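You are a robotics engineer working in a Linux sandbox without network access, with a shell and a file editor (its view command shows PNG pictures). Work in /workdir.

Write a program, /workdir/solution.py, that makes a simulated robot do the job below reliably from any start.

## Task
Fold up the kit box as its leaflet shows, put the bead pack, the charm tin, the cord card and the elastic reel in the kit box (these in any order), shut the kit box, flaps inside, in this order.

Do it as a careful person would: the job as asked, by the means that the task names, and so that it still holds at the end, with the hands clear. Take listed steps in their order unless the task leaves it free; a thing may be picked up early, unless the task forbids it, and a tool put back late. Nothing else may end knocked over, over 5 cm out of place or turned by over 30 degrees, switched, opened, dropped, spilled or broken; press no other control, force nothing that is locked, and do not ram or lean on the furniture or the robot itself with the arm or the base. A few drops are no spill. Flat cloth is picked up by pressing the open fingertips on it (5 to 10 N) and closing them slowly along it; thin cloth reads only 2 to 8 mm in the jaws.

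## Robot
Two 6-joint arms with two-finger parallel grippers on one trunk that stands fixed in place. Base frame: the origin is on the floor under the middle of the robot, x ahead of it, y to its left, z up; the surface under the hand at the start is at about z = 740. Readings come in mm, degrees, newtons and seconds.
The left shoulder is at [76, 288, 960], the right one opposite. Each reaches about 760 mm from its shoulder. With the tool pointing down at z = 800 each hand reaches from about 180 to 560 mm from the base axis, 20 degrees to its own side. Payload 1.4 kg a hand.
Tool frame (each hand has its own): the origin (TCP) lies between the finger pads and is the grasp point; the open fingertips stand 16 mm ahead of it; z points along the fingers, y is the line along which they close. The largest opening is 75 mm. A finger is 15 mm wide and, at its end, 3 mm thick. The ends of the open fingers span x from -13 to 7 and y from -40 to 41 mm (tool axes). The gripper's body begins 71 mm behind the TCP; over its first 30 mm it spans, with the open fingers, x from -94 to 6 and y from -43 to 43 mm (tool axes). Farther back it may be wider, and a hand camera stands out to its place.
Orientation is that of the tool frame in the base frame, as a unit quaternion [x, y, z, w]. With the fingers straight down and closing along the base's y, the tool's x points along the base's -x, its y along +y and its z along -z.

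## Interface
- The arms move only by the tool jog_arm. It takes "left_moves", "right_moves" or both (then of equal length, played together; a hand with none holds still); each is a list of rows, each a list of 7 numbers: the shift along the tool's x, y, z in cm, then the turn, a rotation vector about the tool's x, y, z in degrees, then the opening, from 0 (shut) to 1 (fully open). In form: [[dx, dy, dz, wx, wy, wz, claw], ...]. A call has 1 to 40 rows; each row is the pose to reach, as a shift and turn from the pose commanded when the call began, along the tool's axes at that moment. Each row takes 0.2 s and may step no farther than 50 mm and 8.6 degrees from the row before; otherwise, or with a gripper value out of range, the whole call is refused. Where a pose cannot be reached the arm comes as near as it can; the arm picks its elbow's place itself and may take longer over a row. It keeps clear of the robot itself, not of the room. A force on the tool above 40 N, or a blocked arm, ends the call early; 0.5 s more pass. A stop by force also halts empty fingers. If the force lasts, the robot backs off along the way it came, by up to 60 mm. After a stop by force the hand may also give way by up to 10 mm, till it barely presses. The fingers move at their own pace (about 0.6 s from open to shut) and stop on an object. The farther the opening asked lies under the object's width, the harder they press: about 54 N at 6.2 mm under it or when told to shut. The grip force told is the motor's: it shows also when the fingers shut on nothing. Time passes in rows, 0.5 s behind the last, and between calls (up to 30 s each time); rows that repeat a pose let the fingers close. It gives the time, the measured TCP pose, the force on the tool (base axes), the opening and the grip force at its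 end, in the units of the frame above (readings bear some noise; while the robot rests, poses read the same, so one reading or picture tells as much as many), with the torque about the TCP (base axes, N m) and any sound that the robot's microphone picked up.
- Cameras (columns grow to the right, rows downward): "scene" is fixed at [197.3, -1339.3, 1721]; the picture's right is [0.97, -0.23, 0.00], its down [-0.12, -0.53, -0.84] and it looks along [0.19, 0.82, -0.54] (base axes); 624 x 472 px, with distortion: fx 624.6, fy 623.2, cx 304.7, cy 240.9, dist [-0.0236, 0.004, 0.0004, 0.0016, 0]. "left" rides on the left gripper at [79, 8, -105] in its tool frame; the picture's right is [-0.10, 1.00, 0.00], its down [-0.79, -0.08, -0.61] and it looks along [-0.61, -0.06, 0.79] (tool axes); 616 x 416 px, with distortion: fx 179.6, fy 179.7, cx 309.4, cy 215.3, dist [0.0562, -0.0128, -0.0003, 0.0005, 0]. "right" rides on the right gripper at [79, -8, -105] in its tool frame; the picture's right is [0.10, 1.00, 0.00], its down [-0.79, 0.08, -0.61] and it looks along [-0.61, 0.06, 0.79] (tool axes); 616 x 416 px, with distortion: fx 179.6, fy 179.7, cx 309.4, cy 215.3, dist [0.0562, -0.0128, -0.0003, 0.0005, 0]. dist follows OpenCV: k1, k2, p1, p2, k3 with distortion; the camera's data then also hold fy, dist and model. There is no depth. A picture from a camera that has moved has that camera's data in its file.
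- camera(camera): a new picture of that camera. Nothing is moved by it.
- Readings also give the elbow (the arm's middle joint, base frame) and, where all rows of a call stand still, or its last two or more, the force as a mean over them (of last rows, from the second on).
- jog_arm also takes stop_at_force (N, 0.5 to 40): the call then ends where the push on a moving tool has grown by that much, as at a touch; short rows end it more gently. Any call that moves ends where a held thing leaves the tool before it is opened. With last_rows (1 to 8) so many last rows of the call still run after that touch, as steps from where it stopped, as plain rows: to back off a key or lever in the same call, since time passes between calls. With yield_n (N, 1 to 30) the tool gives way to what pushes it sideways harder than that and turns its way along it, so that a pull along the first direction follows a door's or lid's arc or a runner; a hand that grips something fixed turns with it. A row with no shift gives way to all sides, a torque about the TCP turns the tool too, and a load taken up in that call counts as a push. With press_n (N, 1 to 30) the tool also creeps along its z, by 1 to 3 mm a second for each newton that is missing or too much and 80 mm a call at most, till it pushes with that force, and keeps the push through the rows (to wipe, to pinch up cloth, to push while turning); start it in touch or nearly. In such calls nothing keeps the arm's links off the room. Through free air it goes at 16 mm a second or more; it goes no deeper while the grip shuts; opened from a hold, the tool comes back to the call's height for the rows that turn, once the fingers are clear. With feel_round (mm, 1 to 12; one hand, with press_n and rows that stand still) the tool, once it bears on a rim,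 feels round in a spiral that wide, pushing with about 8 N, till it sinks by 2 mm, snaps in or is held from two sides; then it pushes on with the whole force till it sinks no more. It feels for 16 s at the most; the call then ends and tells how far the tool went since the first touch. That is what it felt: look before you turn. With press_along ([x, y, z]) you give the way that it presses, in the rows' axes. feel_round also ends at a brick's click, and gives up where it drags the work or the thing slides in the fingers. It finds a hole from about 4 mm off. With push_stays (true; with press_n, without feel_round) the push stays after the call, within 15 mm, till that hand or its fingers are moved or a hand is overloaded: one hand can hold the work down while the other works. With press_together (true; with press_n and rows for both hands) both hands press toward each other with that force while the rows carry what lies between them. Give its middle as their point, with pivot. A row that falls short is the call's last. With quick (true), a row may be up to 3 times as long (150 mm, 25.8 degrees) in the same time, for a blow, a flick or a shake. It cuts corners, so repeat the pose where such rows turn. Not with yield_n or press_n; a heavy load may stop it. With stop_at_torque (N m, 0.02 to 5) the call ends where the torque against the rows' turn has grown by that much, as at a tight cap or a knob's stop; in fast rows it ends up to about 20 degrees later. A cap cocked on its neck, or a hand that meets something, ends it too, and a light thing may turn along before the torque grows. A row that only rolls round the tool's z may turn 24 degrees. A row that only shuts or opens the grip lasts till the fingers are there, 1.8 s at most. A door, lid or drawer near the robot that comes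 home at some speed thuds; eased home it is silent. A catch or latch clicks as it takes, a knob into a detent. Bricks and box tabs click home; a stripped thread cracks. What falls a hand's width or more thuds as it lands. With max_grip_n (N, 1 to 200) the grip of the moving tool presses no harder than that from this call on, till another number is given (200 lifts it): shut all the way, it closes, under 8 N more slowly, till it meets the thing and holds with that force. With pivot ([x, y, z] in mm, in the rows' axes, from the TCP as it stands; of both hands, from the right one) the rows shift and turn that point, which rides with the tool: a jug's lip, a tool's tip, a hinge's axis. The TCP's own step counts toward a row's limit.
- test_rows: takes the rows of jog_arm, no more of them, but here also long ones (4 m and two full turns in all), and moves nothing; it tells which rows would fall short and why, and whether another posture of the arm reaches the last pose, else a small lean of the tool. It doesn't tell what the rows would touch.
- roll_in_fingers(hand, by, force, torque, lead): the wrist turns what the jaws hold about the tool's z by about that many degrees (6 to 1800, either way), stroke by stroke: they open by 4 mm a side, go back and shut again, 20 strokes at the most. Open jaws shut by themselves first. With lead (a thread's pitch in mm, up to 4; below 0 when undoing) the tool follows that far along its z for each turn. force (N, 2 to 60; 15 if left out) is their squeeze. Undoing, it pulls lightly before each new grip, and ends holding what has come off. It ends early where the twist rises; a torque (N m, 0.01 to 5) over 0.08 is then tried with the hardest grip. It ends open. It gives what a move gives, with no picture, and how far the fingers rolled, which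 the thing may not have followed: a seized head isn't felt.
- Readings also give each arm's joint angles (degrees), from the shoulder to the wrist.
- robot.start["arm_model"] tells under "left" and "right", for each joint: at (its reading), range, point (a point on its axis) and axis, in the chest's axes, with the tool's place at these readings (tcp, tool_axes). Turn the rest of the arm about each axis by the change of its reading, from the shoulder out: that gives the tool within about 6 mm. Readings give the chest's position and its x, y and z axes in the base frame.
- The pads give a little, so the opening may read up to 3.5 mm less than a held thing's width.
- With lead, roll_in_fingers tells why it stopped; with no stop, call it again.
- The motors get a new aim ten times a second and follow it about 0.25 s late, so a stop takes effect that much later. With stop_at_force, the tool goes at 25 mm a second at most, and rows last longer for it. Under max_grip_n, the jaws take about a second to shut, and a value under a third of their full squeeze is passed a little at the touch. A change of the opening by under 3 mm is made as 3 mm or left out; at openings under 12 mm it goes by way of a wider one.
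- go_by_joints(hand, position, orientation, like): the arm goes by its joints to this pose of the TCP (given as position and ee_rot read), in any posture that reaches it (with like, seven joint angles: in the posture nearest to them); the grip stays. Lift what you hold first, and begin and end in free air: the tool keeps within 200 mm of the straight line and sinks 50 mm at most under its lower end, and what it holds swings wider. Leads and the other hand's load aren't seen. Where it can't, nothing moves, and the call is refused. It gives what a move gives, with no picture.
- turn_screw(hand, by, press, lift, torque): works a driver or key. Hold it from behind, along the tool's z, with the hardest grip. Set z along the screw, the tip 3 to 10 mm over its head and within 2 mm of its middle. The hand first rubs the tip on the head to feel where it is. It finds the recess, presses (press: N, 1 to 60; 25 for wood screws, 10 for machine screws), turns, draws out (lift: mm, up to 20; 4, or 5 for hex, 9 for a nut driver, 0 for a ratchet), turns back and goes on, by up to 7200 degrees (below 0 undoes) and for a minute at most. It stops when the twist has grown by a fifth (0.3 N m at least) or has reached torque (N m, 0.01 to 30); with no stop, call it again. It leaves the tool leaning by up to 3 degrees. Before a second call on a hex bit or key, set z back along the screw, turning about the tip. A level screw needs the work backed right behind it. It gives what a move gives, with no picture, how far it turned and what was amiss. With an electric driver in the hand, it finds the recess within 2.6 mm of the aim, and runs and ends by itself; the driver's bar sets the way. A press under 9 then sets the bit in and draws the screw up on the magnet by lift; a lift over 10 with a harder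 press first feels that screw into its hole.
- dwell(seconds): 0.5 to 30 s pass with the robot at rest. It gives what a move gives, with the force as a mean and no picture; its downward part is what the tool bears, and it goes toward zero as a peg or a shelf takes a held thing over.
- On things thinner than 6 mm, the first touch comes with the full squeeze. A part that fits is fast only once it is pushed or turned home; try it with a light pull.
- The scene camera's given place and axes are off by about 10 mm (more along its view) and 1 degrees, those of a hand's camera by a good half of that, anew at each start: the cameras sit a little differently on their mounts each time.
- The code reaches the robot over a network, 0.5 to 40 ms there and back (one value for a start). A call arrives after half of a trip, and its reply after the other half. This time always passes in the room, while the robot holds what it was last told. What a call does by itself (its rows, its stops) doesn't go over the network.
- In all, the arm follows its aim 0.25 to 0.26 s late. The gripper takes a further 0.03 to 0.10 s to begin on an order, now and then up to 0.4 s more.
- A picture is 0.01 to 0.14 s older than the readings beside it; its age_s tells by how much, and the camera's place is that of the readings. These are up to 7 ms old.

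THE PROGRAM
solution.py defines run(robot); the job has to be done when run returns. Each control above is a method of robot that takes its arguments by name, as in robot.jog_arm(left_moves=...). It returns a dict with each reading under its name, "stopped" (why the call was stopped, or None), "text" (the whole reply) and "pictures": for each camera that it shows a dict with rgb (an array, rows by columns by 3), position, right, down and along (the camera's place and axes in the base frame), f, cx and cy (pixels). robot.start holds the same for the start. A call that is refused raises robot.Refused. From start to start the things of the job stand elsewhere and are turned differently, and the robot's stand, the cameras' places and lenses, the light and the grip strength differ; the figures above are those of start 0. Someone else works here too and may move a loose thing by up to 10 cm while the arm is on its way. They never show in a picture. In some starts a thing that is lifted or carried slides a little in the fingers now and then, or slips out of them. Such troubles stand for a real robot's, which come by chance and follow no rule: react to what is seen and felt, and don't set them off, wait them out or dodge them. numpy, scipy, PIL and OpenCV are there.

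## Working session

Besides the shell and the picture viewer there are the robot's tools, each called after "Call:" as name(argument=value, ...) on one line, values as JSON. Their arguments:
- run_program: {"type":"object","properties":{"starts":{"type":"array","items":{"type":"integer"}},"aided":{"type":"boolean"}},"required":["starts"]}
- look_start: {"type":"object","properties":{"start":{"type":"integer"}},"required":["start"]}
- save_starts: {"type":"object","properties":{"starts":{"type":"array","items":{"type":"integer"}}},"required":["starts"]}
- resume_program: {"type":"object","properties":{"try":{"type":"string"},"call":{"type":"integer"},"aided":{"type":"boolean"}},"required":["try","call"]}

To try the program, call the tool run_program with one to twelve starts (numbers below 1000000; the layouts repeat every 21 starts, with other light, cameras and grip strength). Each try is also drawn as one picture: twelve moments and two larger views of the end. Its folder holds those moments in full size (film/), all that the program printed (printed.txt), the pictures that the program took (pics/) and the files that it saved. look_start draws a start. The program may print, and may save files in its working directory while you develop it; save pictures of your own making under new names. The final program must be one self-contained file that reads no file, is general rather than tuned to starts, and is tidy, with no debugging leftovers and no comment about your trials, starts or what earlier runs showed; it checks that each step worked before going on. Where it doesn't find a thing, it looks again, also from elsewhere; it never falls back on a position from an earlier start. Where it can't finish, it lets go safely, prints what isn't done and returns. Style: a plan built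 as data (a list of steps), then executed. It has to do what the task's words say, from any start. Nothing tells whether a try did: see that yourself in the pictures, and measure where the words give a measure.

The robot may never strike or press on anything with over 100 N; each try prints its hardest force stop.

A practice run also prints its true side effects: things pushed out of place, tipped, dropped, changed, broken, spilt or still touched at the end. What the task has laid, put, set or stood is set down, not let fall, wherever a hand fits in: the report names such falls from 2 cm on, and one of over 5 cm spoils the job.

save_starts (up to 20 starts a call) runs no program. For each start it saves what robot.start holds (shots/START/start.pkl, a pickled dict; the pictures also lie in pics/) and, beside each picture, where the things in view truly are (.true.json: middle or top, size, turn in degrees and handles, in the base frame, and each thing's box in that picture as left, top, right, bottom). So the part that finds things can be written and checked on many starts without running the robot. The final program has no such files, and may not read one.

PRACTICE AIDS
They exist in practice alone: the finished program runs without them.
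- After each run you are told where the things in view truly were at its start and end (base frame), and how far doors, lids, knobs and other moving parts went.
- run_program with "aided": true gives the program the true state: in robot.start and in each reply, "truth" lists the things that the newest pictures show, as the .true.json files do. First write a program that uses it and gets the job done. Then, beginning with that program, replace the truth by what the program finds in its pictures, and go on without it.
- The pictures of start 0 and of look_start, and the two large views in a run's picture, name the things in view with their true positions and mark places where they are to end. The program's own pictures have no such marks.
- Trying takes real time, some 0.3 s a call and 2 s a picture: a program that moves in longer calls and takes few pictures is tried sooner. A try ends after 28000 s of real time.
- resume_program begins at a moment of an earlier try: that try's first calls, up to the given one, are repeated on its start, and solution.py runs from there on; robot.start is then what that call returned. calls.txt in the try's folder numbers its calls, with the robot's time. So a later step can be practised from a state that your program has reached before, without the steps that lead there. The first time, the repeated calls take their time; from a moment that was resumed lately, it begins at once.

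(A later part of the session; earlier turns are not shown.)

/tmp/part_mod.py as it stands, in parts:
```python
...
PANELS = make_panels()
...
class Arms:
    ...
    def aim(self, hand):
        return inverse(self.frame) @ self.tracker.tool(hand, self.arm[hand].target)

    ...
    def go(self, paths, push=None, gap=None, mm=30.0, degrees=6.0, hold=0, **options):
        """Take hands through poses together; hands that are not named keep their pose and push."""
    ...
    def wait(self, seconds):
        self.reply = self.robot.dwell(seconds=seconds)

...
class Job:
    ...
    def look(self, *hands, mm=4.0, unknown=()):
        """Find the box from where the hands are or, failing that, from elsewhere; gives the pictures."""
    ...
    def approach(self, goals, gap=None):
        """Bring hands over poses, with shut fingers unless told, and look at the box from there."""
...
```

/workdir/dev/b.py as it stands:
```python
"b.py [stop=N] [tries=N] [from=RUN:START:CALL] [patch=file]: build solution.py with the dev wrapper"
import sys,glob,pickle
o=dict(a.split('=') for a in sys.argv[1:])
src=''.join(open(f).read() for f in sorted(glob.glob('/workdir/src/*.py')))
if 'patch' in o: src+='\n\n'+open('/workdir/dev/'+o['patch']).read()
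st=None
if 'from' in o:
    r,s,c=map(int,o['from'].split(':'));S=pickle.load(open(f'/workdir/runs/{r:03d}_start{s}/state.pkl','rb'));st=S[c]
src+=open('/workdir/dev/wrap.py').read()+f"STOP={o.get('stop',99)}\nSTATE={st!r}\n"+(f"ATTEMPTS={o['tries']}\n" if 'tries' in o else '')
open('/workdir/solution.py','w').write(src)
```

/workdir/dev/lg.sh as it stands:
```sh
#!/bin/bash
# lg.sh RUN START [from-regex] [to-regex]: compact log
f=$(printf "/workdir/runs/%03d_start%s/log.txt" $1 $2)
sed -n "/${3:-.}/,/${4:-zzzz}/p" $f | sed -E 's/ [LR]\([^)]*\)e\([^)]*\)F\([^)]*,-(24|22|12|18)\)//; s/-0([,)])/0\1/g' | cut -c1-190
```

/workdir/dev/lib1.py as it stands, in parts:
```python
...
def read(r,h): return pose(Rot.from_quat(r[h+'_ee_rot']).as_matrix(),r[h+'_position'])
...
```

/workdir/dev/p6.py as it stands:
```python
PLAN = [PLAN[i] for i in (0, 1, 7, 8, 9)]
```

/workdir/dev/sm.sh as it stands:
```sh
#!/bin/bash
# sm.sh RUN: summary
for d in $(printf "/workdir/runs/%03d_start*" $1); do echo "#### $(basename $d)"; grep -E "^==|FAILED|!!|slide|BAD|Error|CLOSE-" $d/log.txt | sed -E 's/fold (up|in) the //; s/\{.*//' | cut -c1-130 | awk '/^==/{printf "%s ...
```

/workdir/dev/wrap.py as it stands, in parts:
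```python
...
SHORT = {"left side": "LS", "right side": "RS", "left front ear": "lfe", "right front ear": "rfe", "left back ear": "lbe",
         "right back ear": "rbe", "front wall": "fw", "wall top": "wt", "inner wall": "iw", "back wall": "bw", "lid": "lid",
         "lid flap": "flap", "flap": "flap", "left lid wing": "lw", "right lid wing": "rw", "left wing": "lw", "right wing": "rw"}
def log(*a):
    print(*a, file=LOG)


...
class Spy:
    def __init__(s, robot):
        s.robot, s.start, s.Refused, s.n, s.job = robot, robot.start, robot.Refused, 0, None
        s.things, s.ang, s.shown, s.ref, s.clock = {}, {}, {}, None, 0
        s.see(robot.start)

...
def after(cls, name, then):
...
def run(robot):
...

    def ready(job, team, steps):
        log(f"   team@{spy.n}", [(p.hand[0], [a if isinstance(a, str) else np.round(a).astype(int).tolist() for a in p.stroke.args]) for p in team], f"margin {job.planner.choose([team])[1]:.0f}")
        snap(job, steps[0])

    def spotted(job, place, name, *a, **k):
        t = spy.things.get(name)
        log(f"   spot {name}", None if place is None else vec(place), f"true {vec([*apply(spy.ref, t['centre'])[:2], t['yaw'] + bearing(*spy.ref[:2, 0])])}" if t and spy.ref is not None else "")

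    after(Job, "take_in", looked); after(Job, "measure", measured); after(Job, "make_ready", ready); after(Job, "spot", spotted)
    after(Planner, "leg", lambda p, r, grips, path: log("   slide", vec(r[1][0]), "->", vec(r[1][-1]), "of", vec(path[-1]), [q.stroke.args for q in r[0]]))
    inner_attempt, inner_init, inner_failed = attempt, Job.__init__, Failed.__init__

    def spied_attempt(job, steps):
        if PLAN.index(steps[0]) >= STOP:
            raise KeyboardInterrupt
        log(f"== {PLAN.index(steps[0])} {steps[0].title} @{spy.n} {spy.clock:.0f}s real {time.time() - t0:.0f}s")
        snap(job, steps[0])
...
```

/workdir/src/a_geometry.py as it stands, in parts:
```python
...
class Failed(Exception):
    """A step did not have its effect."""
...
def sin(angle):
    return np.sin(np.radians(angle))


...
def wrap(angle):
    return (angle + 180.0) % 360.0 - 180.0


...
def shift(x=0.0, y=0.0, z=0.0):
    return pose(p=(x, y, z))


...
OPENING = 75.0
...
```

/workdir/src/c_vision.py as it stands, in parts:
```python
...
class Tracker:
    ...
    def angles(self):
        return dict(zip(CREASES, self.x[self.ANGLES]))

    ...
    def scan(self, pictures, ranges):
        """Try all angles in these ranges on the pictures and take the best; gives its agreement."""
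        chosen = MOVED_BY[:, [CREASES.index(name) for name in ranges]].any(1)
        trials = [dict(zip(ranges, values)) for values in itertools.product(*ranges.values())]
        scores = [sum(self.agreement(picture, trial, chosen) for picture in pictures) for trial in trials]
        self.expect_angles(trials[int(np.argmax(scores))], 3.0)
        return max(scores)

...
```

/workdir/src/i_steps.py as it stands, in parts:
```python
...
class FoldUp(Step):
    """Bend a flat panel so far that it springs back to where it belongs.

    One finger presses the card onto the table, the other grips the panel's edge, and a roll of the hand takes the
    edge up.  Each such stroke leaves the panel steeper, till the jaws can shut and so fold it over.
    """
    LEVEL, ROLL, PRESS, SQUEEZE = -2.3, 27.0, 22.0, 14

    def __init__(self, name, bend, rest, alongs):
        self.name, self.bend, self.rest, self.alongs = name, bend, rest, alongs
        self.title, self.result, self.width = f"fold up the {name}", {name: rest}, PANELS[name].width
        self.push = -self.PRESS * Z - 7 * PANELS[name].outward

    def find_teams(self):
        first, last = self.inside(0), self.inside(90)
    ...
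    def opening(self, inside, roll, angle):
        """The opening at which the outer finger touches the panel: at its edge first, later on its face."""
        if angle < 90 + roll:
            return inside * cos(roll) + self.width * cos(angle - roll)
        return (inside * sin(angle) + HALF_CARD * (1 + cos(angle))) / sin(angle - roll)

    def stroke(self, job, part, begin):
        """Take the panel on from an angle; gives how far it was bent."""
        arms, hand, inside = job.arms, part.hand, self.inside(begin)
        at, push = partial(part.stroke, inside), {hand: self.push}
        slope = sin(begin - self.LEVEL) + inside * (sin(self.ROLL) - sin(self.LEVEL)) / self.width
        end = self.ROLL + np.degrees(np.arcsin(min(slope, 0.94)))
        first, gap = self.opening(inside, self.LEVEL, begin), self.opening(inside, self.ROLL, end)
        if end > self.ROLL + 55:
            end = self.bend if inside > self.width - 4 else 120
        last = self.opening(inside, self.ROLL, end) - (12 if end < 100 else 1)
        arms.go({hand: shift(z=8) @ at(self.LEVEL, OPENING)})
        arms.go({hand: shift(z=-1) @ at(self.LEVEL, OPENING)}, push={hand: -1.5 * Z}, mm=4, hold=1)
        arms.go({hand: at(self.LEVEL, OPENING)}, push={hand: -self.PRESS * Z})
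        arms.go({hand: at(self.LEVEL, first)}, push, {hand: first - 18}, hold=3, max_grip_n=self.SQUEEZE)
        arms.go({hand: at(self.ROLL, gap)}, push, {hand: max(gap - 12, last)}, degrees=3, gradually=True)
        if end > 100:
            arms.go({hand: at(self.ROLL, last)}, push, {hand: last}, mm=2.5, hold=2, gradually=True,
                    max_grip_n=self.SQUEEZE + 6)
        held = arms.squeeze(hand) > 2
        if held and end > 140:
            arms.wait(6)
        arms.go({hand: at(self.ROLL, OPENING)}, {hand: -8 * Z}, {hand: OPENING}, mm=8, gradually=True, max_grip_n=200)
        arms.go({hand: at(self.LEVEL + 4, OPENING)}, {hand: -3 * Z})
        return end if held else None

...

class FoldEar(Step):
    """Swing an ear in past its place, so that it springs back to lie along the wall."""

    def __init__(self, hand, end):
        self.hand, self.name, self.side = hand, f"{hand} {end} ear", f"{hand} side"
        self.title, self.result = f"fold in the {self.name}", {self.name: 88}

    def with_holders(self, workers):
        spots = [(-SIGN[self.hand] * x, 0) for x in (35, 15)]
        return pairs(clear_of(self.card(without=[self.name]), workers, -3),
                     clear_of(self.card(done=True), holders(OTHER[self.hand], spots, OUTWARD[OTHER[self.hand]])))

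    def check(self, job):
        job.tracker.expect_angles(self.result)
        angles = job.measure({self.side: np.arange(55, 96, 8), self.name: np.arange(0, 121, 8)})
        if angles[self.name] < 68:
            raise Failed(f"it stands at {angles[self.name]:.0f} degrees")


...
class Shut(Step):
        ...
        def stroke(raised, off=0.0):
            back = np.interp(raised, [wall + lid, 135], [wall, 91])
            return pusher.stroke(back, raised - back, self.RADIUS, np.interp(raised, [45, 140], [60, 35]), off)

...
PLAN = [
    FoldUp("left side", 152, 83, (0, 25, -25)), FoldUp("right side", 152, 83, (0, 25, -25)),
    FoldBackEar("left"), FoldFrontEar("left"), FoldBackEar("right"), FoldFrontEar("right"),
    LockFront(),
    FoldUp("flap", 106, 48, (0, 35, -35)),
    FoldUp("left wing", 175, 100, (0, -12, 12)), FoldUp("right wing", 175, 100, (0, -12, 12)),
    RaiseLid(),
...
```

Call:
run_program(starts=[0,9,18], aided=true)

```text
start 0: the program ran to its end; ended at 89 s after 66 calls; force stops 0; side effects: none; picture: runs/056_start0/film.png
truly, at the start (base frame, mm): kit box middle [427.0, 132.0, 741.0], turned -103.0 degrees; bead pack middle [616.0, -187.0, 754.0], turned 91.0 degrees; kit box inside top [428.0, 132.0, 743.0], turned -103.0 degrees; charm tin middle [546.0, -188.0, 754.0], turned 91.0 degrees; cord card middle [471.0, -190.0, 754.0], turned 91.0 degrees; elastic reel middle [396.0, -191.0, 754.0], turned 91.0 degrees; kit box right front ear middle [315.0, 37.0, 741.0], turned to -0.0 degrees (shut 90.0, open 0.0); kit box front wall middle [343.0, 151.0, 741.0], turned to -0.0 degrees (shut 90.0, open 0.0); kit box wall top middle [319.0, 157.0, 741.0], turned to -0.0 degrees (shut 90.0, open 0.0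); kit box inner wall middle [295.0, 162.0, 741.0], turned to 0.0 degrees (shut 90.0, open 0.0); kit box right side middle [401.0, 17.0, 741.0], turned to 0.0 degrees (shut 90.0, open 0.0); kit box right back ear middle [484.0, -1.0, 741.0], turned to 0.0 degrees (shut 90.0, open 0.0); kit box back wall middle [510.0, 114.0, 741.0], turned to -0.0 degrees (shut 90.0, open 0.0); kit box left front ear middle [367.0, 267.0, 741.0], turned to -0.0 degrees (shut 90.0, open 0.0); kit box left side middle [453.0, 248.0, 741.0], turned to 0.0 degrees (shut 90.0, open 0.0); kit box left back ear middle [536.0, 229.0, 741.0], turned to 0.0 degrees (shut 90.0, open 0.0)
truly, at the end (base frame, mm): kit box middle [419.0, 97.0, 742.0], turned -104.0 degrees; bead pack middle [616.0, -187.0, 754.0], turned 91.0 degrees; kit box inside top [420.0, 96.0, 743.0], turned -104.0 degrees; charm tin middle [546.0, -188.0, 754.0], turned 91.0 degrees; cord card middle [471.0, -190.0, 754.0], turned 91.0 degrees; elastic reel middle [396.0, -191.0, 754.0], turned 91.0 degrees; kit box left side middle [445.0, 206.0, 756.0], turned to 40.4 degrees (shut 90.0, open 0.0); kit box left front ear middle [360.0, 227.0, 755.0], turned to 0.0 degrees (shut 90.0, open 0.0); kit box left back ear middle [528.0, 186.0, 755.0], turned to 0.0 degrees (shut 90.0, open 0.0); kit box front wall middle [335.0, 117.0, 742.0], turned to 0.2 degrees (shut 90.0, open 0.0); kit box back wall middle [502.0, 76.0, 742.0], turned to 0.0 degrees (shut 90.0, open 0.0); kit box wall top middle [311.0, 123.0, 742.0], turned to 0.0 degrees (shut 90.0, open 0.0); kit box inner wall middle [287.0, 128.0, 742.0], turned to -0.0 degrees (shut 90.0, open 0.0); kit box left lid wing middle [608.0, 162.0, 742.0], turned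 to 0.0 degrees (shut 90.0, open 0.0); kit box lid middle [580.0, 58.0, 742.0], turned to -0.0 degrees (shut 90.0, open 0.0); beige goods board middle [506.0, -189.0, 743.0], turned 91.0 degrees
truly, parts that move: kit box right front ear turns from 90 (shut) to 0 (open) degrees: -0 at the start, -0 to -0 on the way, -0 at the end; kit box front wall turns from 90 (shut) to 0 (open) degrees: -0 at the start, -0 to 0.3 on the way, 0.2 at the end; kit box wall top turns from 90 (shut) to 0 (open) degrees: -0 at the start, -0 to -0 on the way, 0 at the end; kit box inner wall turns from 90 (shut) to 0 (open) degrees: 0 at the start, 0 to 0 on the way, -0 at the end; kit box right side turns from 90 (shut) to 0 (open) degrees: 0 at the start, 0 to 0.1 on the way, 0.1 at the end; kit box right back ear turns from 90 (shut) to 0 (open) degrees: 0 at the start, 0 to 0 on the way, 0 at the end; kit box back wall turns from 90 (shut) to 0 (open) degrees: -0 at the start, -0 to -0 on the way, 0 at the end; kit box left front ear turns from 90 (shut) to 0 (open) degrees: -0 at the start, -0 to -0 on the way, 0 at the end
fold up the left side: it stands at 20 degrees
fold up the left side: it stands at 40 degrees
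Giving up: it stands at 40 degrees. Not done: fold up the left side; fold up the right side; fold up the flap;

start 9: the program ran to its end; ended at 85 s after 64 calls; force stops 1, the hardest at 40 N; side effects: none; picture: runs/056_start9/film.png
truly, at the start (base frame, mm): kit box middle [480.0, -1.0, 741.0], turned -26.0 degrees; bead pack middle [469.0, -234.0, 754.0], turned -99.0 degrees; kit box inside top [481.0, 1.0, 743.0], turned -26.0 degrees; charm tin middle [538.0, -244.0, 754.0], turned -99.0 degrees; cord card middle [613.0, -256.0, 754.0], turned -99.0 degrees; elastic reel middle [687.0, -267.0, 754.0], turned -99.0 degrees; kit box left side middle [374.0, 51.0, 741.0], turned to 0.0 degrees (shut 90.0, open 0.0); kit box left back ear middle [411.0, 127.0, 741.0], turned to 0.0 degrees (shut 90.0, open 0.0); kit box left front ear middle [336.0, -29.0, 741.0], turned to -0.0 degrees (shut 90.0, open 0.0); kit box left lid wing middle [456.0, 198.0, 741.0], turned to 0.0 degrees (shut 90.0, open 0.0); kit box back wall middle [517.0, 77.0, 741.0], turned to -0.0 degrees (shut 90.0, open 0.0); kit box front wall middle [443.0, -78.0, 741.0], turned to -0.0 degrees (shut 90.0, open 0.0); kit box wall top middle [432.0, -100.0, 741.0], turned to -0.0 degrees (shut 90.0, open 0.0); kit box inner wall middle [422.0, -122.0, 741.0], turned to 0.0 degrees (shut 90.0, open 0.0); kit box lid middle [552.0, 149.0, 741.0], turned to -0.0 degrees (shut 90.0, open 0.0); beige goods board middle [578.0, -251.0, 743.0], turned -99.0 degrees
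truly, at the end (base frame, mm): kit box middle [527.0, -12.0, 742.0], turned -23.0 degrees; bead pack middle [469.0, -234.0, 754.0], turned -99.0 degrees; kit box inside top [528.0, -10.0, 743.0], turned -23.0 degrees; charm tin middle [538.0, -244.0, 754.0], turned -99.0 degrees; cord card middle [613.0, -256.0, 754.0], turned -99.0 degrees; elastic reel middle [687.0, -267.0, 754.0], turned -99.0 degrees; kit box left side middle [423.0, 33.0, 755.0], turned to 39.4 degrees (shut 90.0, open 0.0); kit box left front ear middle [388.0, -48.0, 755.0], turned to 0.0 degrees (shut 90.0, open 0.0); kit box left back ear middle [456.0, 111.0, 755.0], turned to 0.0 degrees (shut 90.0, open 0.0); kit box front wall middle [493.0, -91.0, 742.0], turned to 0.2 degrees (shut 90.0, open 0.0); kit box wall top middle [484.0, -114.0, 742.0], turned to -0.0 degrees (shut 90.0, open 0.0); kit box inner wall middle [474.0, -136.0, 742.0], turned to -0.0 degrees (shut 90.0, open 0.0); kit box back wall middle [561.0, 67.0, 741.0], turned to -0.0 degrees (shut 90.0, open 0.0); kit box left lid wing middle [494.0, 186.0, 742.0], turned to 0.0 degrees (shut 90.0, open 0.0); kit box lid middle [592.0, 141.0, 742.0], turned to 0.0 degrees (shut 90.0, open 0.0); kit box right side middle [636.0, -58.0, 742.0], turned to 0.0 degrees (shut 90.0, open 0.0)
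truly, parts that move: kit box left side turns from 90 (shut) to 0 (open) degrees: 0 at the start, 0 to 75.2 on the way, 39.4 at the end; kit box left back ear turns from 90 (shut) to 0 (open) degrees: 0 at the start, 0 to 0 on the way, 0 at the end; kit box left front ear turns from 90 (shut) to 0 (open) degrees: -0 at the start, -0 to -0 on the way, 0 at the end; kit box left lid wing turns from 90 (shut) to 0 (open) degrees: 0 at the start, 0 to 0 on the way, 0 at the end; kit box back wall turns from 90 (shut) to 0 (open) degrees: -0 at the start, -0 to -0 on the way, -0 at the end; kit box front wall turns from 90 (shut) to 0 (open) degrees: -0 at the start, -0 to 0.3 on the way, 0.2 at the end; kit box wall top turns from 90 (shut) to 0 (open) degrees: -0 at the start, -0 to -0 on the way, -0 at the end; kit box inner wall turns from 90 (shut) to 0 (open) degrees: 0 at the start, 0 to 0 on the way, -0 at the end
fold up the left side: it stands at 0 degrees
fold up the left side: stopped in row 2 (right hand): the force on the tool passed its limit at 40 N (the read
Giving up: stopped in row 2 (right hand): the force on the tool passed its limit at 40 N (the readings are fro

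start 18: the program ran to its end; ended at 128 s after 101 calls; force stops 0; side effects: none; picture: runs/056_start18/film.png
truly, at the start (base frame, mm): kit box middle [410.0, 82.0, 741.0], turned -77.0 degrees; bead pack middle [577.0, -258.0, 754.0], turned 72.0 degrees; kit box inside top [412.0, 82.0, 743.0], turned -77.0 degrees; charm tin middle [511.0, -236.0, 754.0], turned 72.0 degrees; cord card middle [440.0, -213.0, 754.0], turned 72.0 degrees; elastic reel middle [369.0, -189.0, 754.0], turned 72.0 degrees; kit box inner wall middle [279.0, 51.0, 741.0], turned to -0.0 degrees (shut 90.0, open 0.0); kit box wall top middle [302.0, 56.0, 741.0], turned to -0.0 degrees (shut 90.0, open 0.0); kit box front wall middle [326.0, 62.0, 741.0], turned to -0.0 degrees (shut 90.0, open 0.0); kit box right front ear middle [352.0, -53.0, 741.0], turned to -0.0 degrees (shut 90.0, open 0.0); kit box left front ear middle [297.0, 176.0, 741.0], turned to -0.0 degrees (shut 90.0, open 0.0); kit box right side middle [437.0, -33.0, 741.0], turned to 0.0 degrees (shut 90.0, open 0.0); kit box left side middle [383.0, 197.0, 741.0], turned to 0.0 degrees (shut 90.0, open 0.0); beige goods board middle [473.0, -224.0, 743.0], turned 72.0 degrees; kit box back wall middle [493.0, 102.0, 741.0], turned to -0.0 degrees (shut 90.0, open 0.0); kit box right back ear middle [520.0, -13.0, 741.0], turned to 0.0 degrees (shut 90.0, open 0.0)
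truly, at the end (base frame, mm): kit box middle [409.0, 85.0, 742.0], turned -78.0 degrees; bead pack middle [577.0, -258.0, 754.0], turned 72.0 degrees; kit box inside top [411.0, 85.0, 743.0], turned -78.0 degrees; charm tin middle [511.0, -236.0, 754.0], turned 72.0 degrees; cord card middle [440.0, -213.0, 754.0], turned 72.0 degrees; elastic reel middle [369.0, -189.0, 754.0], turned 72.0 degrees; kit box right side middle [431.0, -20.0, 760.0], turned to 59.6 degrees (shut 90.0, open 0.0); kit box right front ear middle [345.0, -38.0, 760.0], turned to 0.0 degrees (shut 90.0, open 0.0); kit box right back ear middle [515.0, -2.0, 760.0], turned to 0.1 degrees (shut 90.0, open 0.0); kit box left side middle [389.0, 182.0, 763.0], turned to 82.2 degrees (shut 90.0, open 0.0); kit box front wall middle [325.0, 67.0, 742.0], turned to 0.0 degrees (shut 90.0, open 0.0); kit box wall top middle [301.0, 62.0, 742.0], turned to -0.0 degrees (shut 90.0, open 0.0); kit box left front ear middle [303.0, 164.0, 763.0], turned to 0.9 degrees (shut 90.0, open 0.0); kit box left back ear middle [472.0, 200.0, 763.0], turned to 0.9 degrees (shut 90.0, open 0.0); kit box inner wall middle [277.0, 57.0, 742.0], turned to -0.0 degrees (shut 90.0, open 0.0); kit box back wall middle [493.0, 103.0, 742.0], turned to 0.0 degrees (shut 90.0, open 0.0)
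truly, parts that move: kit box inner wall turns from 90 (shut) to 0 (open) degrees: -0 at the start, -0 to -0 on the way, -0 at the end; kit box wall top turns from 90 (shut) to 0 (open) degrees: -0 at the start, -0 to -0 on the way, -0 at the end; kit box front wall turns from 90 (shut) to 0 (open) degrees: -0 at the start, -0 to 0.1 on the way, 0 at the end; kit box right front ear turns from 90 (shut) to 0 (open) degrees: -0 at the start, -0 to -0 on the way, 0 at the end; kit box left front ear turns from 90 (shut) to 0 (open) degrees: -0 at the start, -13.2 to 0.9 on the way, 0.9 at the end; kit box right side turns from 90 (shut) to 0 (open) degrees: 0 at the start, 0 to 113.2 on the way, 59.6 at the end; kit box left side turns from 90 (shut) to 0 (open) degrees: 0 at the start, 0 to 140.7 on the way, 82.2 at the end; kit box back wall turns from 90 (shut) to 0 (open) degrees: -0 at the start, -0 to -0 on the way, 0 at the end
fold up the left side: it stands at 60 degrees
fold up the right side: it stands at 0 degrees
fold up the right side: it stands at 56 degrees
Giving up: it stands at 56 degrees. Not done: fold up the right side; fold up the flap; fold up the left wing;
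```

```bash
cd /workdir; dev/sm.sh 56; dev/lg.sh 56 0 "== 0" "== 1"
```

```text
#### 056_start0
[0 @14]
      look@50 BAD n2 fit2,67 place(425,133,-102) 
      FAILED it stands at 20 degrees
      FAILED it stands at 40 degrees
[end @66]
== end @66 89s real 286s {rfe=-0, fw=0, wt=0, iw=-0, RS=0, rbe=0, bw=0, lfe=0, LS=40, lbe=0, lw=0, rw=0, lid=-0}
#### 056_start18
      look@14 BAD n10 fit28,67 place(450,100,0) 
[0 @14]
      FAILED it stands at 60 degrees
[1 @57]
      FAILED it stands at 0 degrees
      FAILED it stands at 56 degrees
[end @101]
== end @101 128s real 417s {iw=-0, wt=-0, fw=0, rfe=0, lfe=0, RS=59, LS=82, bw=0, rbe=0, lbe=0, lw=0, lid=0, rw=0}
#### 056_start9
[0 @14]
      FAILED it stands at 0 degrees
   60 p1554/stroke R(-68,-27,20)e(19,-2,-0)F(0,0,-8)g36G5 LS=41 box(41,10,-1;3;t0) !! stopped in row 2 (right hand): the force on the
      FAILED stopped in row 2 (right hand): the force on the tool passed its limit at 40 N (the readings are from after the stop); th
[end @64]
== end @64 85s real 276s {LS=39, lbe=0, lfe=0, lw=0, bw=-0, fw=0, wt=-0, iw=-0, lid=0, rfe=0, flap=0, RS=0}
== 0 fold up the left side @14 14s real 39s
   team@14 [('l', ['left side', 0, 7, 1])] margin 10
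15 approach/travel L(-109,0,89)e(-1,0,-1)g75 R(438,27,152)e(0,3,2)g75
   look@16 ok n1 fit147,149 place(425,133,-102) off(0,0,0;-0.0)
17 p1552/stroke L(-107,-3,9)e(0,-3,0)g75
18 p1552/stroke L(-107,-6,2)e(0,-6,2)F(0,0,-2)g75
19 p1552/strokeg75
20 p1552/strokeg67G10 box(-3,-1,0;-0;t0)
21 p1552/strokeg58G11 LS=33 box(19,0,0;-0;t0)
22 p1552/stroke L(-91,-2,21)e(12,-2,1)F(0,0,-8)g75 LS=11 box(19,0,0;-0;t0)
23 p1552/stroke L(-102,-3,4)e(5,-3,0)F(0,0,-3)g75 box(17,1,0;-0;t0)
24 p1554/stroke L(-105,-6,6)e(0,-6,-4)g75 box(17,1,1;-0;t0)
25 p1554/stroke L(-106,2,2)e(-1,2,2)F(0,0,-2)g75 box(17,1,1;-0;t0)
26 p1554/strokeg74 box(17,1,0;-0;t0)
27 p1554/strokeg64G7 box(12,0,0;-0;t0)
28 p1554/strokeg47G10 LS=39 box(18,0,0;-0;t0)
29 p1554/stroke L(-101,2,24)e(0,2,4)F(0,0,-8)g74 LS=15 box(18,0,0;-0;t0)
30 p1554/stroke L(-105,1,5)e(0,1,1)F(0,0,-3)g75 box(19,0,0;-0;t0)
31 p1554/stroke L(-100,-3,8)e(0,-3,-1)g75 box(19,0,1;-0;t0)
32 p1554/stroke L(-101,0,2)e(0,0,2)F(0,0,-2)g75 box(19,0,1;-0;t0)
33 p1554/strokeg74 box(19,0,0;-0;t0)
34 p1554/strokeg63G8 box(14,0,0;-0;t0)
35 p1554/strokeg48G10 LS=47 box(23,0,0;-0;t0)
36 p1554/strokeg39G16 LS=43 box(33,0,0;-0;t0)
37 p1554/stroke L(-95,1,23)e(2,1,3)F(0,0,-8)g74 LS=21 box(33,0,0;-0;t0)
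38 p1554/stroke L(-100,1,5)e(1,1,0)F(0,0,-3)g75 box(33,0,0;-0;t0)
39 p1554/stroke L(-91,-2,10)e(0,-2,0)g75 box(33,0,1;-0;t0)
40 p1554/stroke L(-91,1,2)e(-1,1,2)F(0,0,-2)g75 box(33,0,1;-0;t0)
41 p1554/strokeg74 box(33,0,0;-0;t0)
42 p1554/strokeg65G4 box(30,1,1;-0;t0)
43 p1554/strokeg45G9 LS=46 box(37,0,0;-0;t0)
44 p1554/strokeg39G16 box(37,0,0;-0;t0)
45 stroke/waitg39G16 box(38,1,0;-0;t0)
46 p1554/stroke L(-90,1,23)e(-3,1,3)F(0,0,-8)g75 LS=23 box(38,1,0;-0;t0)
47 p1554/stroke L(-94,0,6)e(-3,0,2)F(0,0,-3)g75 box(38,1,1;-0;t0)
48 measure/rise L(-93,-1,100)e(0,-1,1)g75 box(38,1,1;-0;t0)
   look@50 BAD n2 fit2,67 place(425,133,-102) 
   look@50 ok n2 fit65,67 place(416,94,-103) off(-2,0,1;0.9)
   measured LS=20(23)
   FAILED it stands at 20 degrees
51 let_go L(-133,-2,102)e(0,0,2)g75 R(400,33,153)e(1,0,1)g75
   team@51 [('l', ['left side', 0, 14, 1])] margin 11
52 approach/travel L(-107,0,91)e(1,0,1)g75 R(399,31,148)e(2,-1,-2)g75
   look@53 ok n1 fit128,129 place(416,93,-103) off(-1,1,0;0.0)
54 p1552/stroke L(-107,-2,7)e(-2,-2,-3)g75
55 p1552/stroke L(-106,-3,2)e(-2,-3,1)F(0,0,-2)g75
56 p1552/strokeg75
57 p1552/strokeg66G12 box(-4,-1,-1;-1;t0)
58 p1552/strokeg45 LS=86 box(-3,-1,-1;-1;t0)
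59 p1552/stroke L(-105,-2,23)e(-5,-2,3)F(0,0,-8)g75 LS=40
60 p1552/stroke L(-107,-4,5)e(-2,-4,1)F(0,0,-3)g75
61 measure/rise L(-108,-3,68)e(-1,0,0)g75
   look@63 ok n2 fit64,66 place(415,96,-103) off(1,1,0;-1.2)
   measured LS=40(40)
   FAILED it stands at 40 degrees
64 let_go L(-104,-1,68)e(0,0,0)g75 R(403,34,148)e(1,1,0)g75
65 let_go/rise L(-104,-2,100)e(-1,-1,0)g75
66 <module>/rise L(-105,-4,125)e(0,-1,1)g75
== end @66 89s real 286s {'rfe': -0.0, 'fw': 0.2, 'wt': 0.0, 'iw': -0.0, 'RS': 0.1, 'rbe': 0.0, 'bw': 0.0, 'lfe': 0.0, 'LS': 40.4, 'lbe': 0.0, 'lw': 0.0, 'rw': 0.0, 'lid': -0.0}
```

```bash
cd /workdir && sed -i 's/24|22|12|18/24|12|18/' dev/lg.sh; f(){ grep -E "stroke|team|FAIL|measured" runs/056_start$1/log.txt | sed -E 's/p15[0-9]+\/stroke//; s/-0([,;)])/0\1/g; s/;t0//' | grep -E "\-2[0-9]\)|-1[0-9]\)|team|FAIL|LS=|RS=" | cut -c1-110; }; for s in 0 9 18; do echo "#$s"; f $s | head -${N:-40}; done
```

```text
#0
   team@14 [('l', ['left side', 0, 7, 1])] margin 10
19  L(-108,-3,3)e(0,-3,1)F(0,0,-22)g75
20  L(-104,-2,3)e(1,-2,1)F(7,0,-22)g67G10 box(-3,-1,0;0)
21  L(-79,-1,16)e(20,-1,-2)F(7,0,-22)g58G11 LS=33 box(19,0,0;0)
22  L(-91,-2,21)e(12,-2,1)F(0,0,-8)g75 LS=11 box(19,0,0;0)
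26  L(-106,3,2)e(-1,3,1)F(0,0,-22)g74 box(17,1,0;0)
27  L(-102,3,2)e(0,3,0)F(7,0,-22)g64G7 box(12,0,0;0)
28  L(-85,5,15)e(8,5,-1)F(7,0,-22)g47G10 LS=39 box(18,0,0;0)
29  L(-101,2,24)e(0,2,4)F(0,0,-8)g74 LS=15 box(18,0,0;0)
33  L(-101,1,2)e(-1,1,0)F(0,0,-22)g74 box(19,0,0;0)
34  L(-97,2,2)e(1,2,1)F(7,0,-22)g63G8 box(14,0,0;0)
35  L(-79,3,16)e(5,3,2)F(7,0,-22)g48G10 LS=47 box(23,0,0;0)
36  L(-75,4,15)e(1,4,5)F(7,0,-22)g39G16 LS=43 box(33,0,0;0)
37  L(-95,1,23)e(2,1,3)F(0,0,-8)g74 LS=21 box(33,0,0;0)
41  L(-91,2,2)e(0,2,1)F(0,0,-22)g74 box(33,0,0;0)
42  L(-87,3,3)e(-1,3,1)F(7,0,-22)g65G4 box(30,1,1;0)
43  L(-66,4,15)e(11,4,-1)F(7,0,-22)g45G9 LS=46 box(37,0,0;0)
44  L(-70,4,15)e(-6,4,6)F(7,0,-22)g39G16 box(37,0,0;0)
45 stroke/wait L(-69,4,15)e(-5,4,7)F(7,0,-22)g39G16 box(38,1,0;0)
46  L(-90,1,23)e(-3,1,3)F(0,0,-8)g75 LS=23 box(38,1,0;0)
   measured LS=20(23)
   FAILED it stands at 20 degrees
   team@51 [('l', ['left side', 0, 14, 1])] margin 11
56  L(-106,-2,1)e(-2,-2,0)F(0,0,-22)g75
57  L(-104,-3,1)e(-2,-3,-1)F(7,0,-22)g66G12 box(-4,-1,-1;-1)
58  L(-90,1,15)e(2,1,-1)F(7,0,-22)g45 LS=86 box(-3,-1,-1;-1)
59  L(-105,-2,23)e(-5,-2,3)F(0,0,-8)g75 LS=40
   measured LS=40(40)
   FAILED it stands at 40 degrees
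#9
   team@14 [('r', ['left side', -25, 22, 1])] margin 9
19  R(-113,-29,5)e(-5,-4,4)F(0,0,-22)g75
20  R(-109,-25,7)e(-5,0,6)F(7,0,-22)g72G8
21  R(-88,-25,20)e(10,0,2)F(7,0,-22)g52 box(5,1,0;0)
   FAILED it stands at 0 degrees
   team@28 [('r', ['left side', -25, 22, 1])] margin 9
33  R(-112,-25,7)e(-5,0,6)F(0,0,-22)g74
34  R(-108,-23,8)e(-3,2,7)F(7,0,-22)g66G10
35  R(-89,-23,21)e(10,2,3)F(7,0,-22)g58G10 LS=37 box(13,2,-1;1)
36  R(-99,-23,24)e(4,2,4)F(0,0,-8)g74 LS=13 box(13,2,-1;1)
40  R(-108,-31,6)e(-3,-6,5)F(0,0,-22)g74 box(13,2,-1;1)
41  R(-104,-27,8)e(-2,-2,7)F(7,0,-22)g65G9 box(9,2,-1;1)
42  R(-94,-28,20)e(-1,-3,4)F(7,0,-22)g51G9 LS=50 box(9,2,-1;1)
43  R(-106,-28,26)e(-5,-3,6)F(0,0,-8)g74 LS=20 box(9,2,-1;1)
47  R(-104,-30,6)e(-3,-5,5)F(0,0,-22)g75 box(10,3,-1;1)
48  R(-99,-27,8)e(-1,-2,6)F(7,0,-22)g67G8 box(8,3,-1;0)
49  R(-87,-28,21)e(-4,-3,8)F(7,0,-22)g51G8 LS=69 box(8,3,-1;0)
50  R(-86,-27,18)e(-10,-2,9)F(7,0,-22)g35G18 LS=60 box(23,6,0;2)
51  R(-105,-28,26)e(-8,-3,6)F(0,0,-8)g74 LS=32 box(23,6,0;2)
55  R(-96,-30,4)e(-5,-5,2)F(0,0,-22)g75 box(24,6,-1;2)
56  R(-89,-26,8)e(-3,-1,6)F(7,0,-22)g65G6 box(23,6,-1;2)
57  R(-73,-26,18)e(4,-1,3)F(7,0,-22)g41 LS=74 box(24,6,-1;2)
58  R(-71,-25,20)e(-7,0,11)F(7,0,-22)g28G15 LS=72 box(35,9,-1;3)
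59 stroke/wait R(-69,-25,21)e(-5,0,12)F(7,0,-22)g25G12 LS=75 box(35,9,-1;3)
60  R(-68,-27,20)e(19,-2,0)F(0,0,-8)g36G5 LS=41 box(41,10,-1;3) !! stopped in row 2 (right hand): the force on
   FAILED stopped in row 2 (right hand): the force on the tool passed its limit at 40 N (the readings are from
#18
   team@14 [('l', ['left side', 0, 14, 1])] margin 11
19  L(-109,-3,1)e(-2,-3,0)F(0,0,-22)g75
20  L(-105,-2,2)e(0,-2,0)F(7,0,-22)g65G15
21  L(-93,-3,17)e(5,-3,-1)F(7,0,-22)g58G10 LS=42 box(6,0,0;0)
22  L(-103,-2,22)e(0,-2,2)F(0,0,-8)g75 LS=16 box(6,0,0;0)
26  L(-107,-4,0)e(-3,-4,-1)F(0,0,-22)g75 box(6,0,0;0)
27  L(-101,-3,1)e(1,-3,0)F(7,0,-22)g64G6 box(3,-1,0;0)
28  L(-92,-4,16)e(0,-4,0)F(7,0,-22)g54G9 LS=62 box(3,-1,0;0)
29  L(-105,-2,23)e(-4,-2,3)F(0,0,-8)g75 LS=28 box(3,-1,0;0)
33  L(-103,-4,1)e(-2,-4,-1)F(0,0,-22)g75 box(4,-1,0;0)
34  L(-96,-3,2)e(1,-3,0)F(7,0,-22)g65G10
35  L(-78,-3,12)e(5,-3,-1)F(7,0,-22)g36 LS=102
36  L(-74,-4,10)e(2,-4,1)F(7,0,-22)g27 LS=114
37  L(-99,-3,23)e(-2,-3,3)F(0,0,-8)g75 LS=60
   measured LS=60(60)
   FAILED it stands at 60 degrees
   team@43 [('l', ['left side', 0, 14, 1])] margin 11
48  L(-94,-5,0)e(-4,-5,-2)F(0,0,-22)g75
49  L(-85,-3,1)e(0,-3,0)F(7,0,-22)g58
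50  L(-73,-3,13)e(4,-3,-2)F(7,0,-22)g39 LS=109
51  L(-67,-3,10)e(-3,-3,2)F(7,0,-22)g25G7 lfe=-11 LS=140 lbe=-11
52 stroke/wait L(-66,-3,10)e(-2,-3,2)F(7,0,-22)g24G5 lfe=-13 lbe=-13
53  L(-92,-2,23)e(-5,-2,3)F(0,0,-8)g75 lfe=1 LS=82 lbe=1
   measured LS=80(82)
   team@57 [('r', ['right side', 25, 22, -1])] margin 10
62  R(107,-31,4)e(0,-6,2)F(0,0,-20)g75
63  R(102,-28,6)e(-3,-3,4)F(-7,0,-22)g68G14
64  R(87,-29,18)e(-11,-4,1)F(-7,0,-22)g54 box(-5,0,-1;-1)
   measured LS=82(82)
   FAILED it stands at 0 degrees
   team@71 [('r', ['right side', 25, 22, -1])] margin 10
76  R(108,-30,2)e(1,-5,1)F(0,0,-20)g74
77  R(103,-27,4)e(-2,-2,2)F(-7,0,-22)g66G10 box(3,0,-1;0)
78  R(93,-28,19)e(-5,-3,1)F(-7,0,-22)g59G11 RS=42
79  R(105,-29,23)e(2,-4,3)F(0,0,-8)g75 RS=16
83  R(107,-31,2)e(3,-6,0)F(0,0,-20)g75
84  R(101,-28,4)e(-1,-3,2)F(-7,0,-22)g64G8
85  R(94,-29,19)e(1,-4,3)F(-7,0,-22)g52G10 RS=63
86  R(107,-29,24)e(6,-4,4)F(0,0,-8)g74 RS=28
90  R(101,-30,3)e(0,-5,2)F(0,0,-20)g74
```

```bash
cd /workdir && cat > dev/ed.py <<'E'
def sub(f,a,b,n=1):
    s=open('/workdir/src/'+f).read(); assert s.count(a)>=1,(f,a); open('/workdir/src/'+f,'w').write(s.replace(a,b) if n==0 else s.replace(a,b,n))
def between(f,a,b,new):
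    s=open('/workdir/src/'+f).read(); i=s.index(a); j=s.index(b,i); open('/workdir/src/'+f,'w').write(s[:i]+new+s[j:])
E
python3 - <<'E'
import sys;sys.path.insert(0,'dev')
from ed import *
between('i_steps.py','    def stroke(self, job, part, begin):','class FoldEar','''    def stroke(self, arms, part, begin):
        """Take the panel on from an angle."""
        hand, inside, start = part.hand, self.inside(begin), self.LEVEL * (begin < 10)
        at, push = partial(part.stroke, inside), {hand: self.push}

        def lifted(roll):
            slope = sin(begin - start) + inside * (sin(roll) - sin(start)) / self.width
            return roll + np.degrees(np.arcsin(min(slope, 0.95)))

        end = lifted(self.ROLL)
        if end > self.ROLL + 58:
            end = self.bend if inside > self.width - 4 else 125
        last = self.opening(inside, self.ROLL, end) - (1 if end > 100 else 7)
        arms.go({hand: shift(z=8) @ at(start, OPENING)})
        arms.go({hand: shift(z=-1) @ at(start, OPENING)}, {hand: -1.5 * Z}, mm=4, hold=1)
        arms.go({hand: at(start, OPENING)}, {hand: -self.PRESS * Z})
        gap, before = self.opening(inside, start, begin), np.inf
        while arms.gap(hand) < before - 1.5:
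            before = arms.gap(hand)
            arms.go({hand: at(start, gap)}, push, {hand: gap - 12}, hold=2, max_grip_n=13)
        for roll, squeeze in ((13, 12), (self.ROLL, 8)):
            gap = self.opening(inside, roll, lifted(roll))
            arms.go({hand: at(roll, gap)}, push, {hand: max(gap - 12, last)}, degrees=2, max_grip_n=squeeze)
        if end > 100:
            arms.go({hand: at(self.ROLL, last)}, push, {hand: last}, mm=2.5, hold=2, gradually=True, max_grip_n=13)
        if end > 140:
            arms.wait(6)
        arms.go({hand: at(self.ROLL, arms.gap(hand))}, {hand: -8 * Z})
        arms.go({hand: at(self.ROLL, OPENING)}, {hand: -4 * Z}, {hand: OPENING}, mm=12, gradually=True, max_grip_n=200)

    def perform(self, job, part):
        arms, tracker, above = job.arms, job.tracker, part.stroke(self.inside(0), 0, OPENING)
        job.approach({part.hand: above}, gap={part.hand: OPENING})
        for _ in range(6):
            self.stroke(arms, part, tracker.angles[self.name])
            arms.go({part.hand: [shift(z=35) @ arms.aim(part.hand), shift(z=85) @ above]}, hold=1)
            tracker.scan(job.look(part.hand, mm=8, unknown=[self.name]), {self.name: np.arange(0, 130, 3)})
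            if tracker.angles[self.name] > self.rest - self.short:
                return
        raise Failed(f"it stands at {tracker.angles[self.name]:.0f} degrees")


''')
sub('i_steps.py','LEVEL, ROLL, PRESS, SQUEEZE = -2.3, 27.0, 22.0, 14','LEVEL, ROLL, PRESS = -2.3, 27.0, 21.0')
sub('i_steps.py','''    def __init__(self, name, bend, rest, alongs):
        self.name, self.bend, self.rest, self.alongs = name, bend, rest, alongs''','''    def __init__(self, name, bend, rest, short, alongs):
        self.name, self.bend, self.rest, self.short, self.alongs = name, bend, rest, short, alongs''')
sub('i_steps.py','- 7 * PANELS[name].outward','- 3 * PANELS[name].outward')
sub('i_steps.py','152, 83,','152, 83, 12,',0)
sub('i_steps.py','106, 48,','106, 48, 7,',0)
sub('i_steps.py','175, 100,','175, 100, 12,',0)
E
sed -n '/def scan/,/def overlap/p;/def update/,$p;/def agreement/,/def scan/p' src/c_vision.py
python3 - <<'E'
s=open('/workdir/dev/wrap.py').read()
if 'def scanned' not in s:
    s=s.replace('    def ready(job','''    def scanned(t, r, pictures, ranges):
        log("   scanned", " ".join(f"{SHORT[n]}={t.angles[n]:.0f}({spy.ang.get(SHORT[n], -99):.0f})" for n in ranges))

    after(Tracker, "scan", scanned)

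    def ready(job''')
    s=s.replace('after(Job, "measure", measured); ','')
open('/workdir/dev/wrap.py','w').write(s)
E
python3 dev/b.py patch=p6.py tries=1
```

```text
    def agreement(self, picture, angles, chosen):
        """How well the picture bears out the chosen panels at these angles."""
        places = self.panels(angles)
        _, _, pixels, normals, _, weights = self.outline(picture, places, chosen)
        misses = np.nan_to_num(picture.card_edges(pixels, normals, 4), nan=9.0)
        keep = chosen[FACE_OWNER]
        faces = picture.project(self.camera(picture), carried(places, FACE_OWNER[keep], FACE_POINT[keep]))
        return weights @ (1.5 * np.exp(-(misses / 2.5) ** 2) - 0.5) - 2.0 * picture.sample(picture.mat, faces).sum()

    def scan(self, pictures, ranges):
    def scan(self, pictures, ranges):
        """Try all angles in these ranges on the pictures and take the best; gives its agreement."""
        chosen = MOVED_BY[:, [CREASES.index(name) for name in ranges]].any(1)
        trials = [dict(zip(ranges, values)) for values in itertools.product(*ranges.values())]
        scores = [sum(self.agreement(picture, trial, chosen) for picture in pictures) for trial in trials]
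        self.expect_angles(trials[int(np.argmax(scores))], 3.0)
        return max(scores)

    def overlap(self, picture, places):
    def update(self, picture, unknown=(), begin=None):
        """Take in a picture, leaving out what hangs on creases of unknown angle; False if it does not fit."""
        chosen = ~MOVED_BY[:, [CREASES.index(name) for name in unknown]].any(1)
        prior = self.x.copy()
        if begin is not None:
            self.x[self.PLACE] = begin
        P, met, expected = self.fit(picture, chosen, prior, (20, 12, 7, 4, 3, 3))
        self.last_fit = met, expected
        if met < max(20, 0.55 * expected):
            self.x = prior
            return False
        self.P = P
        return True
```

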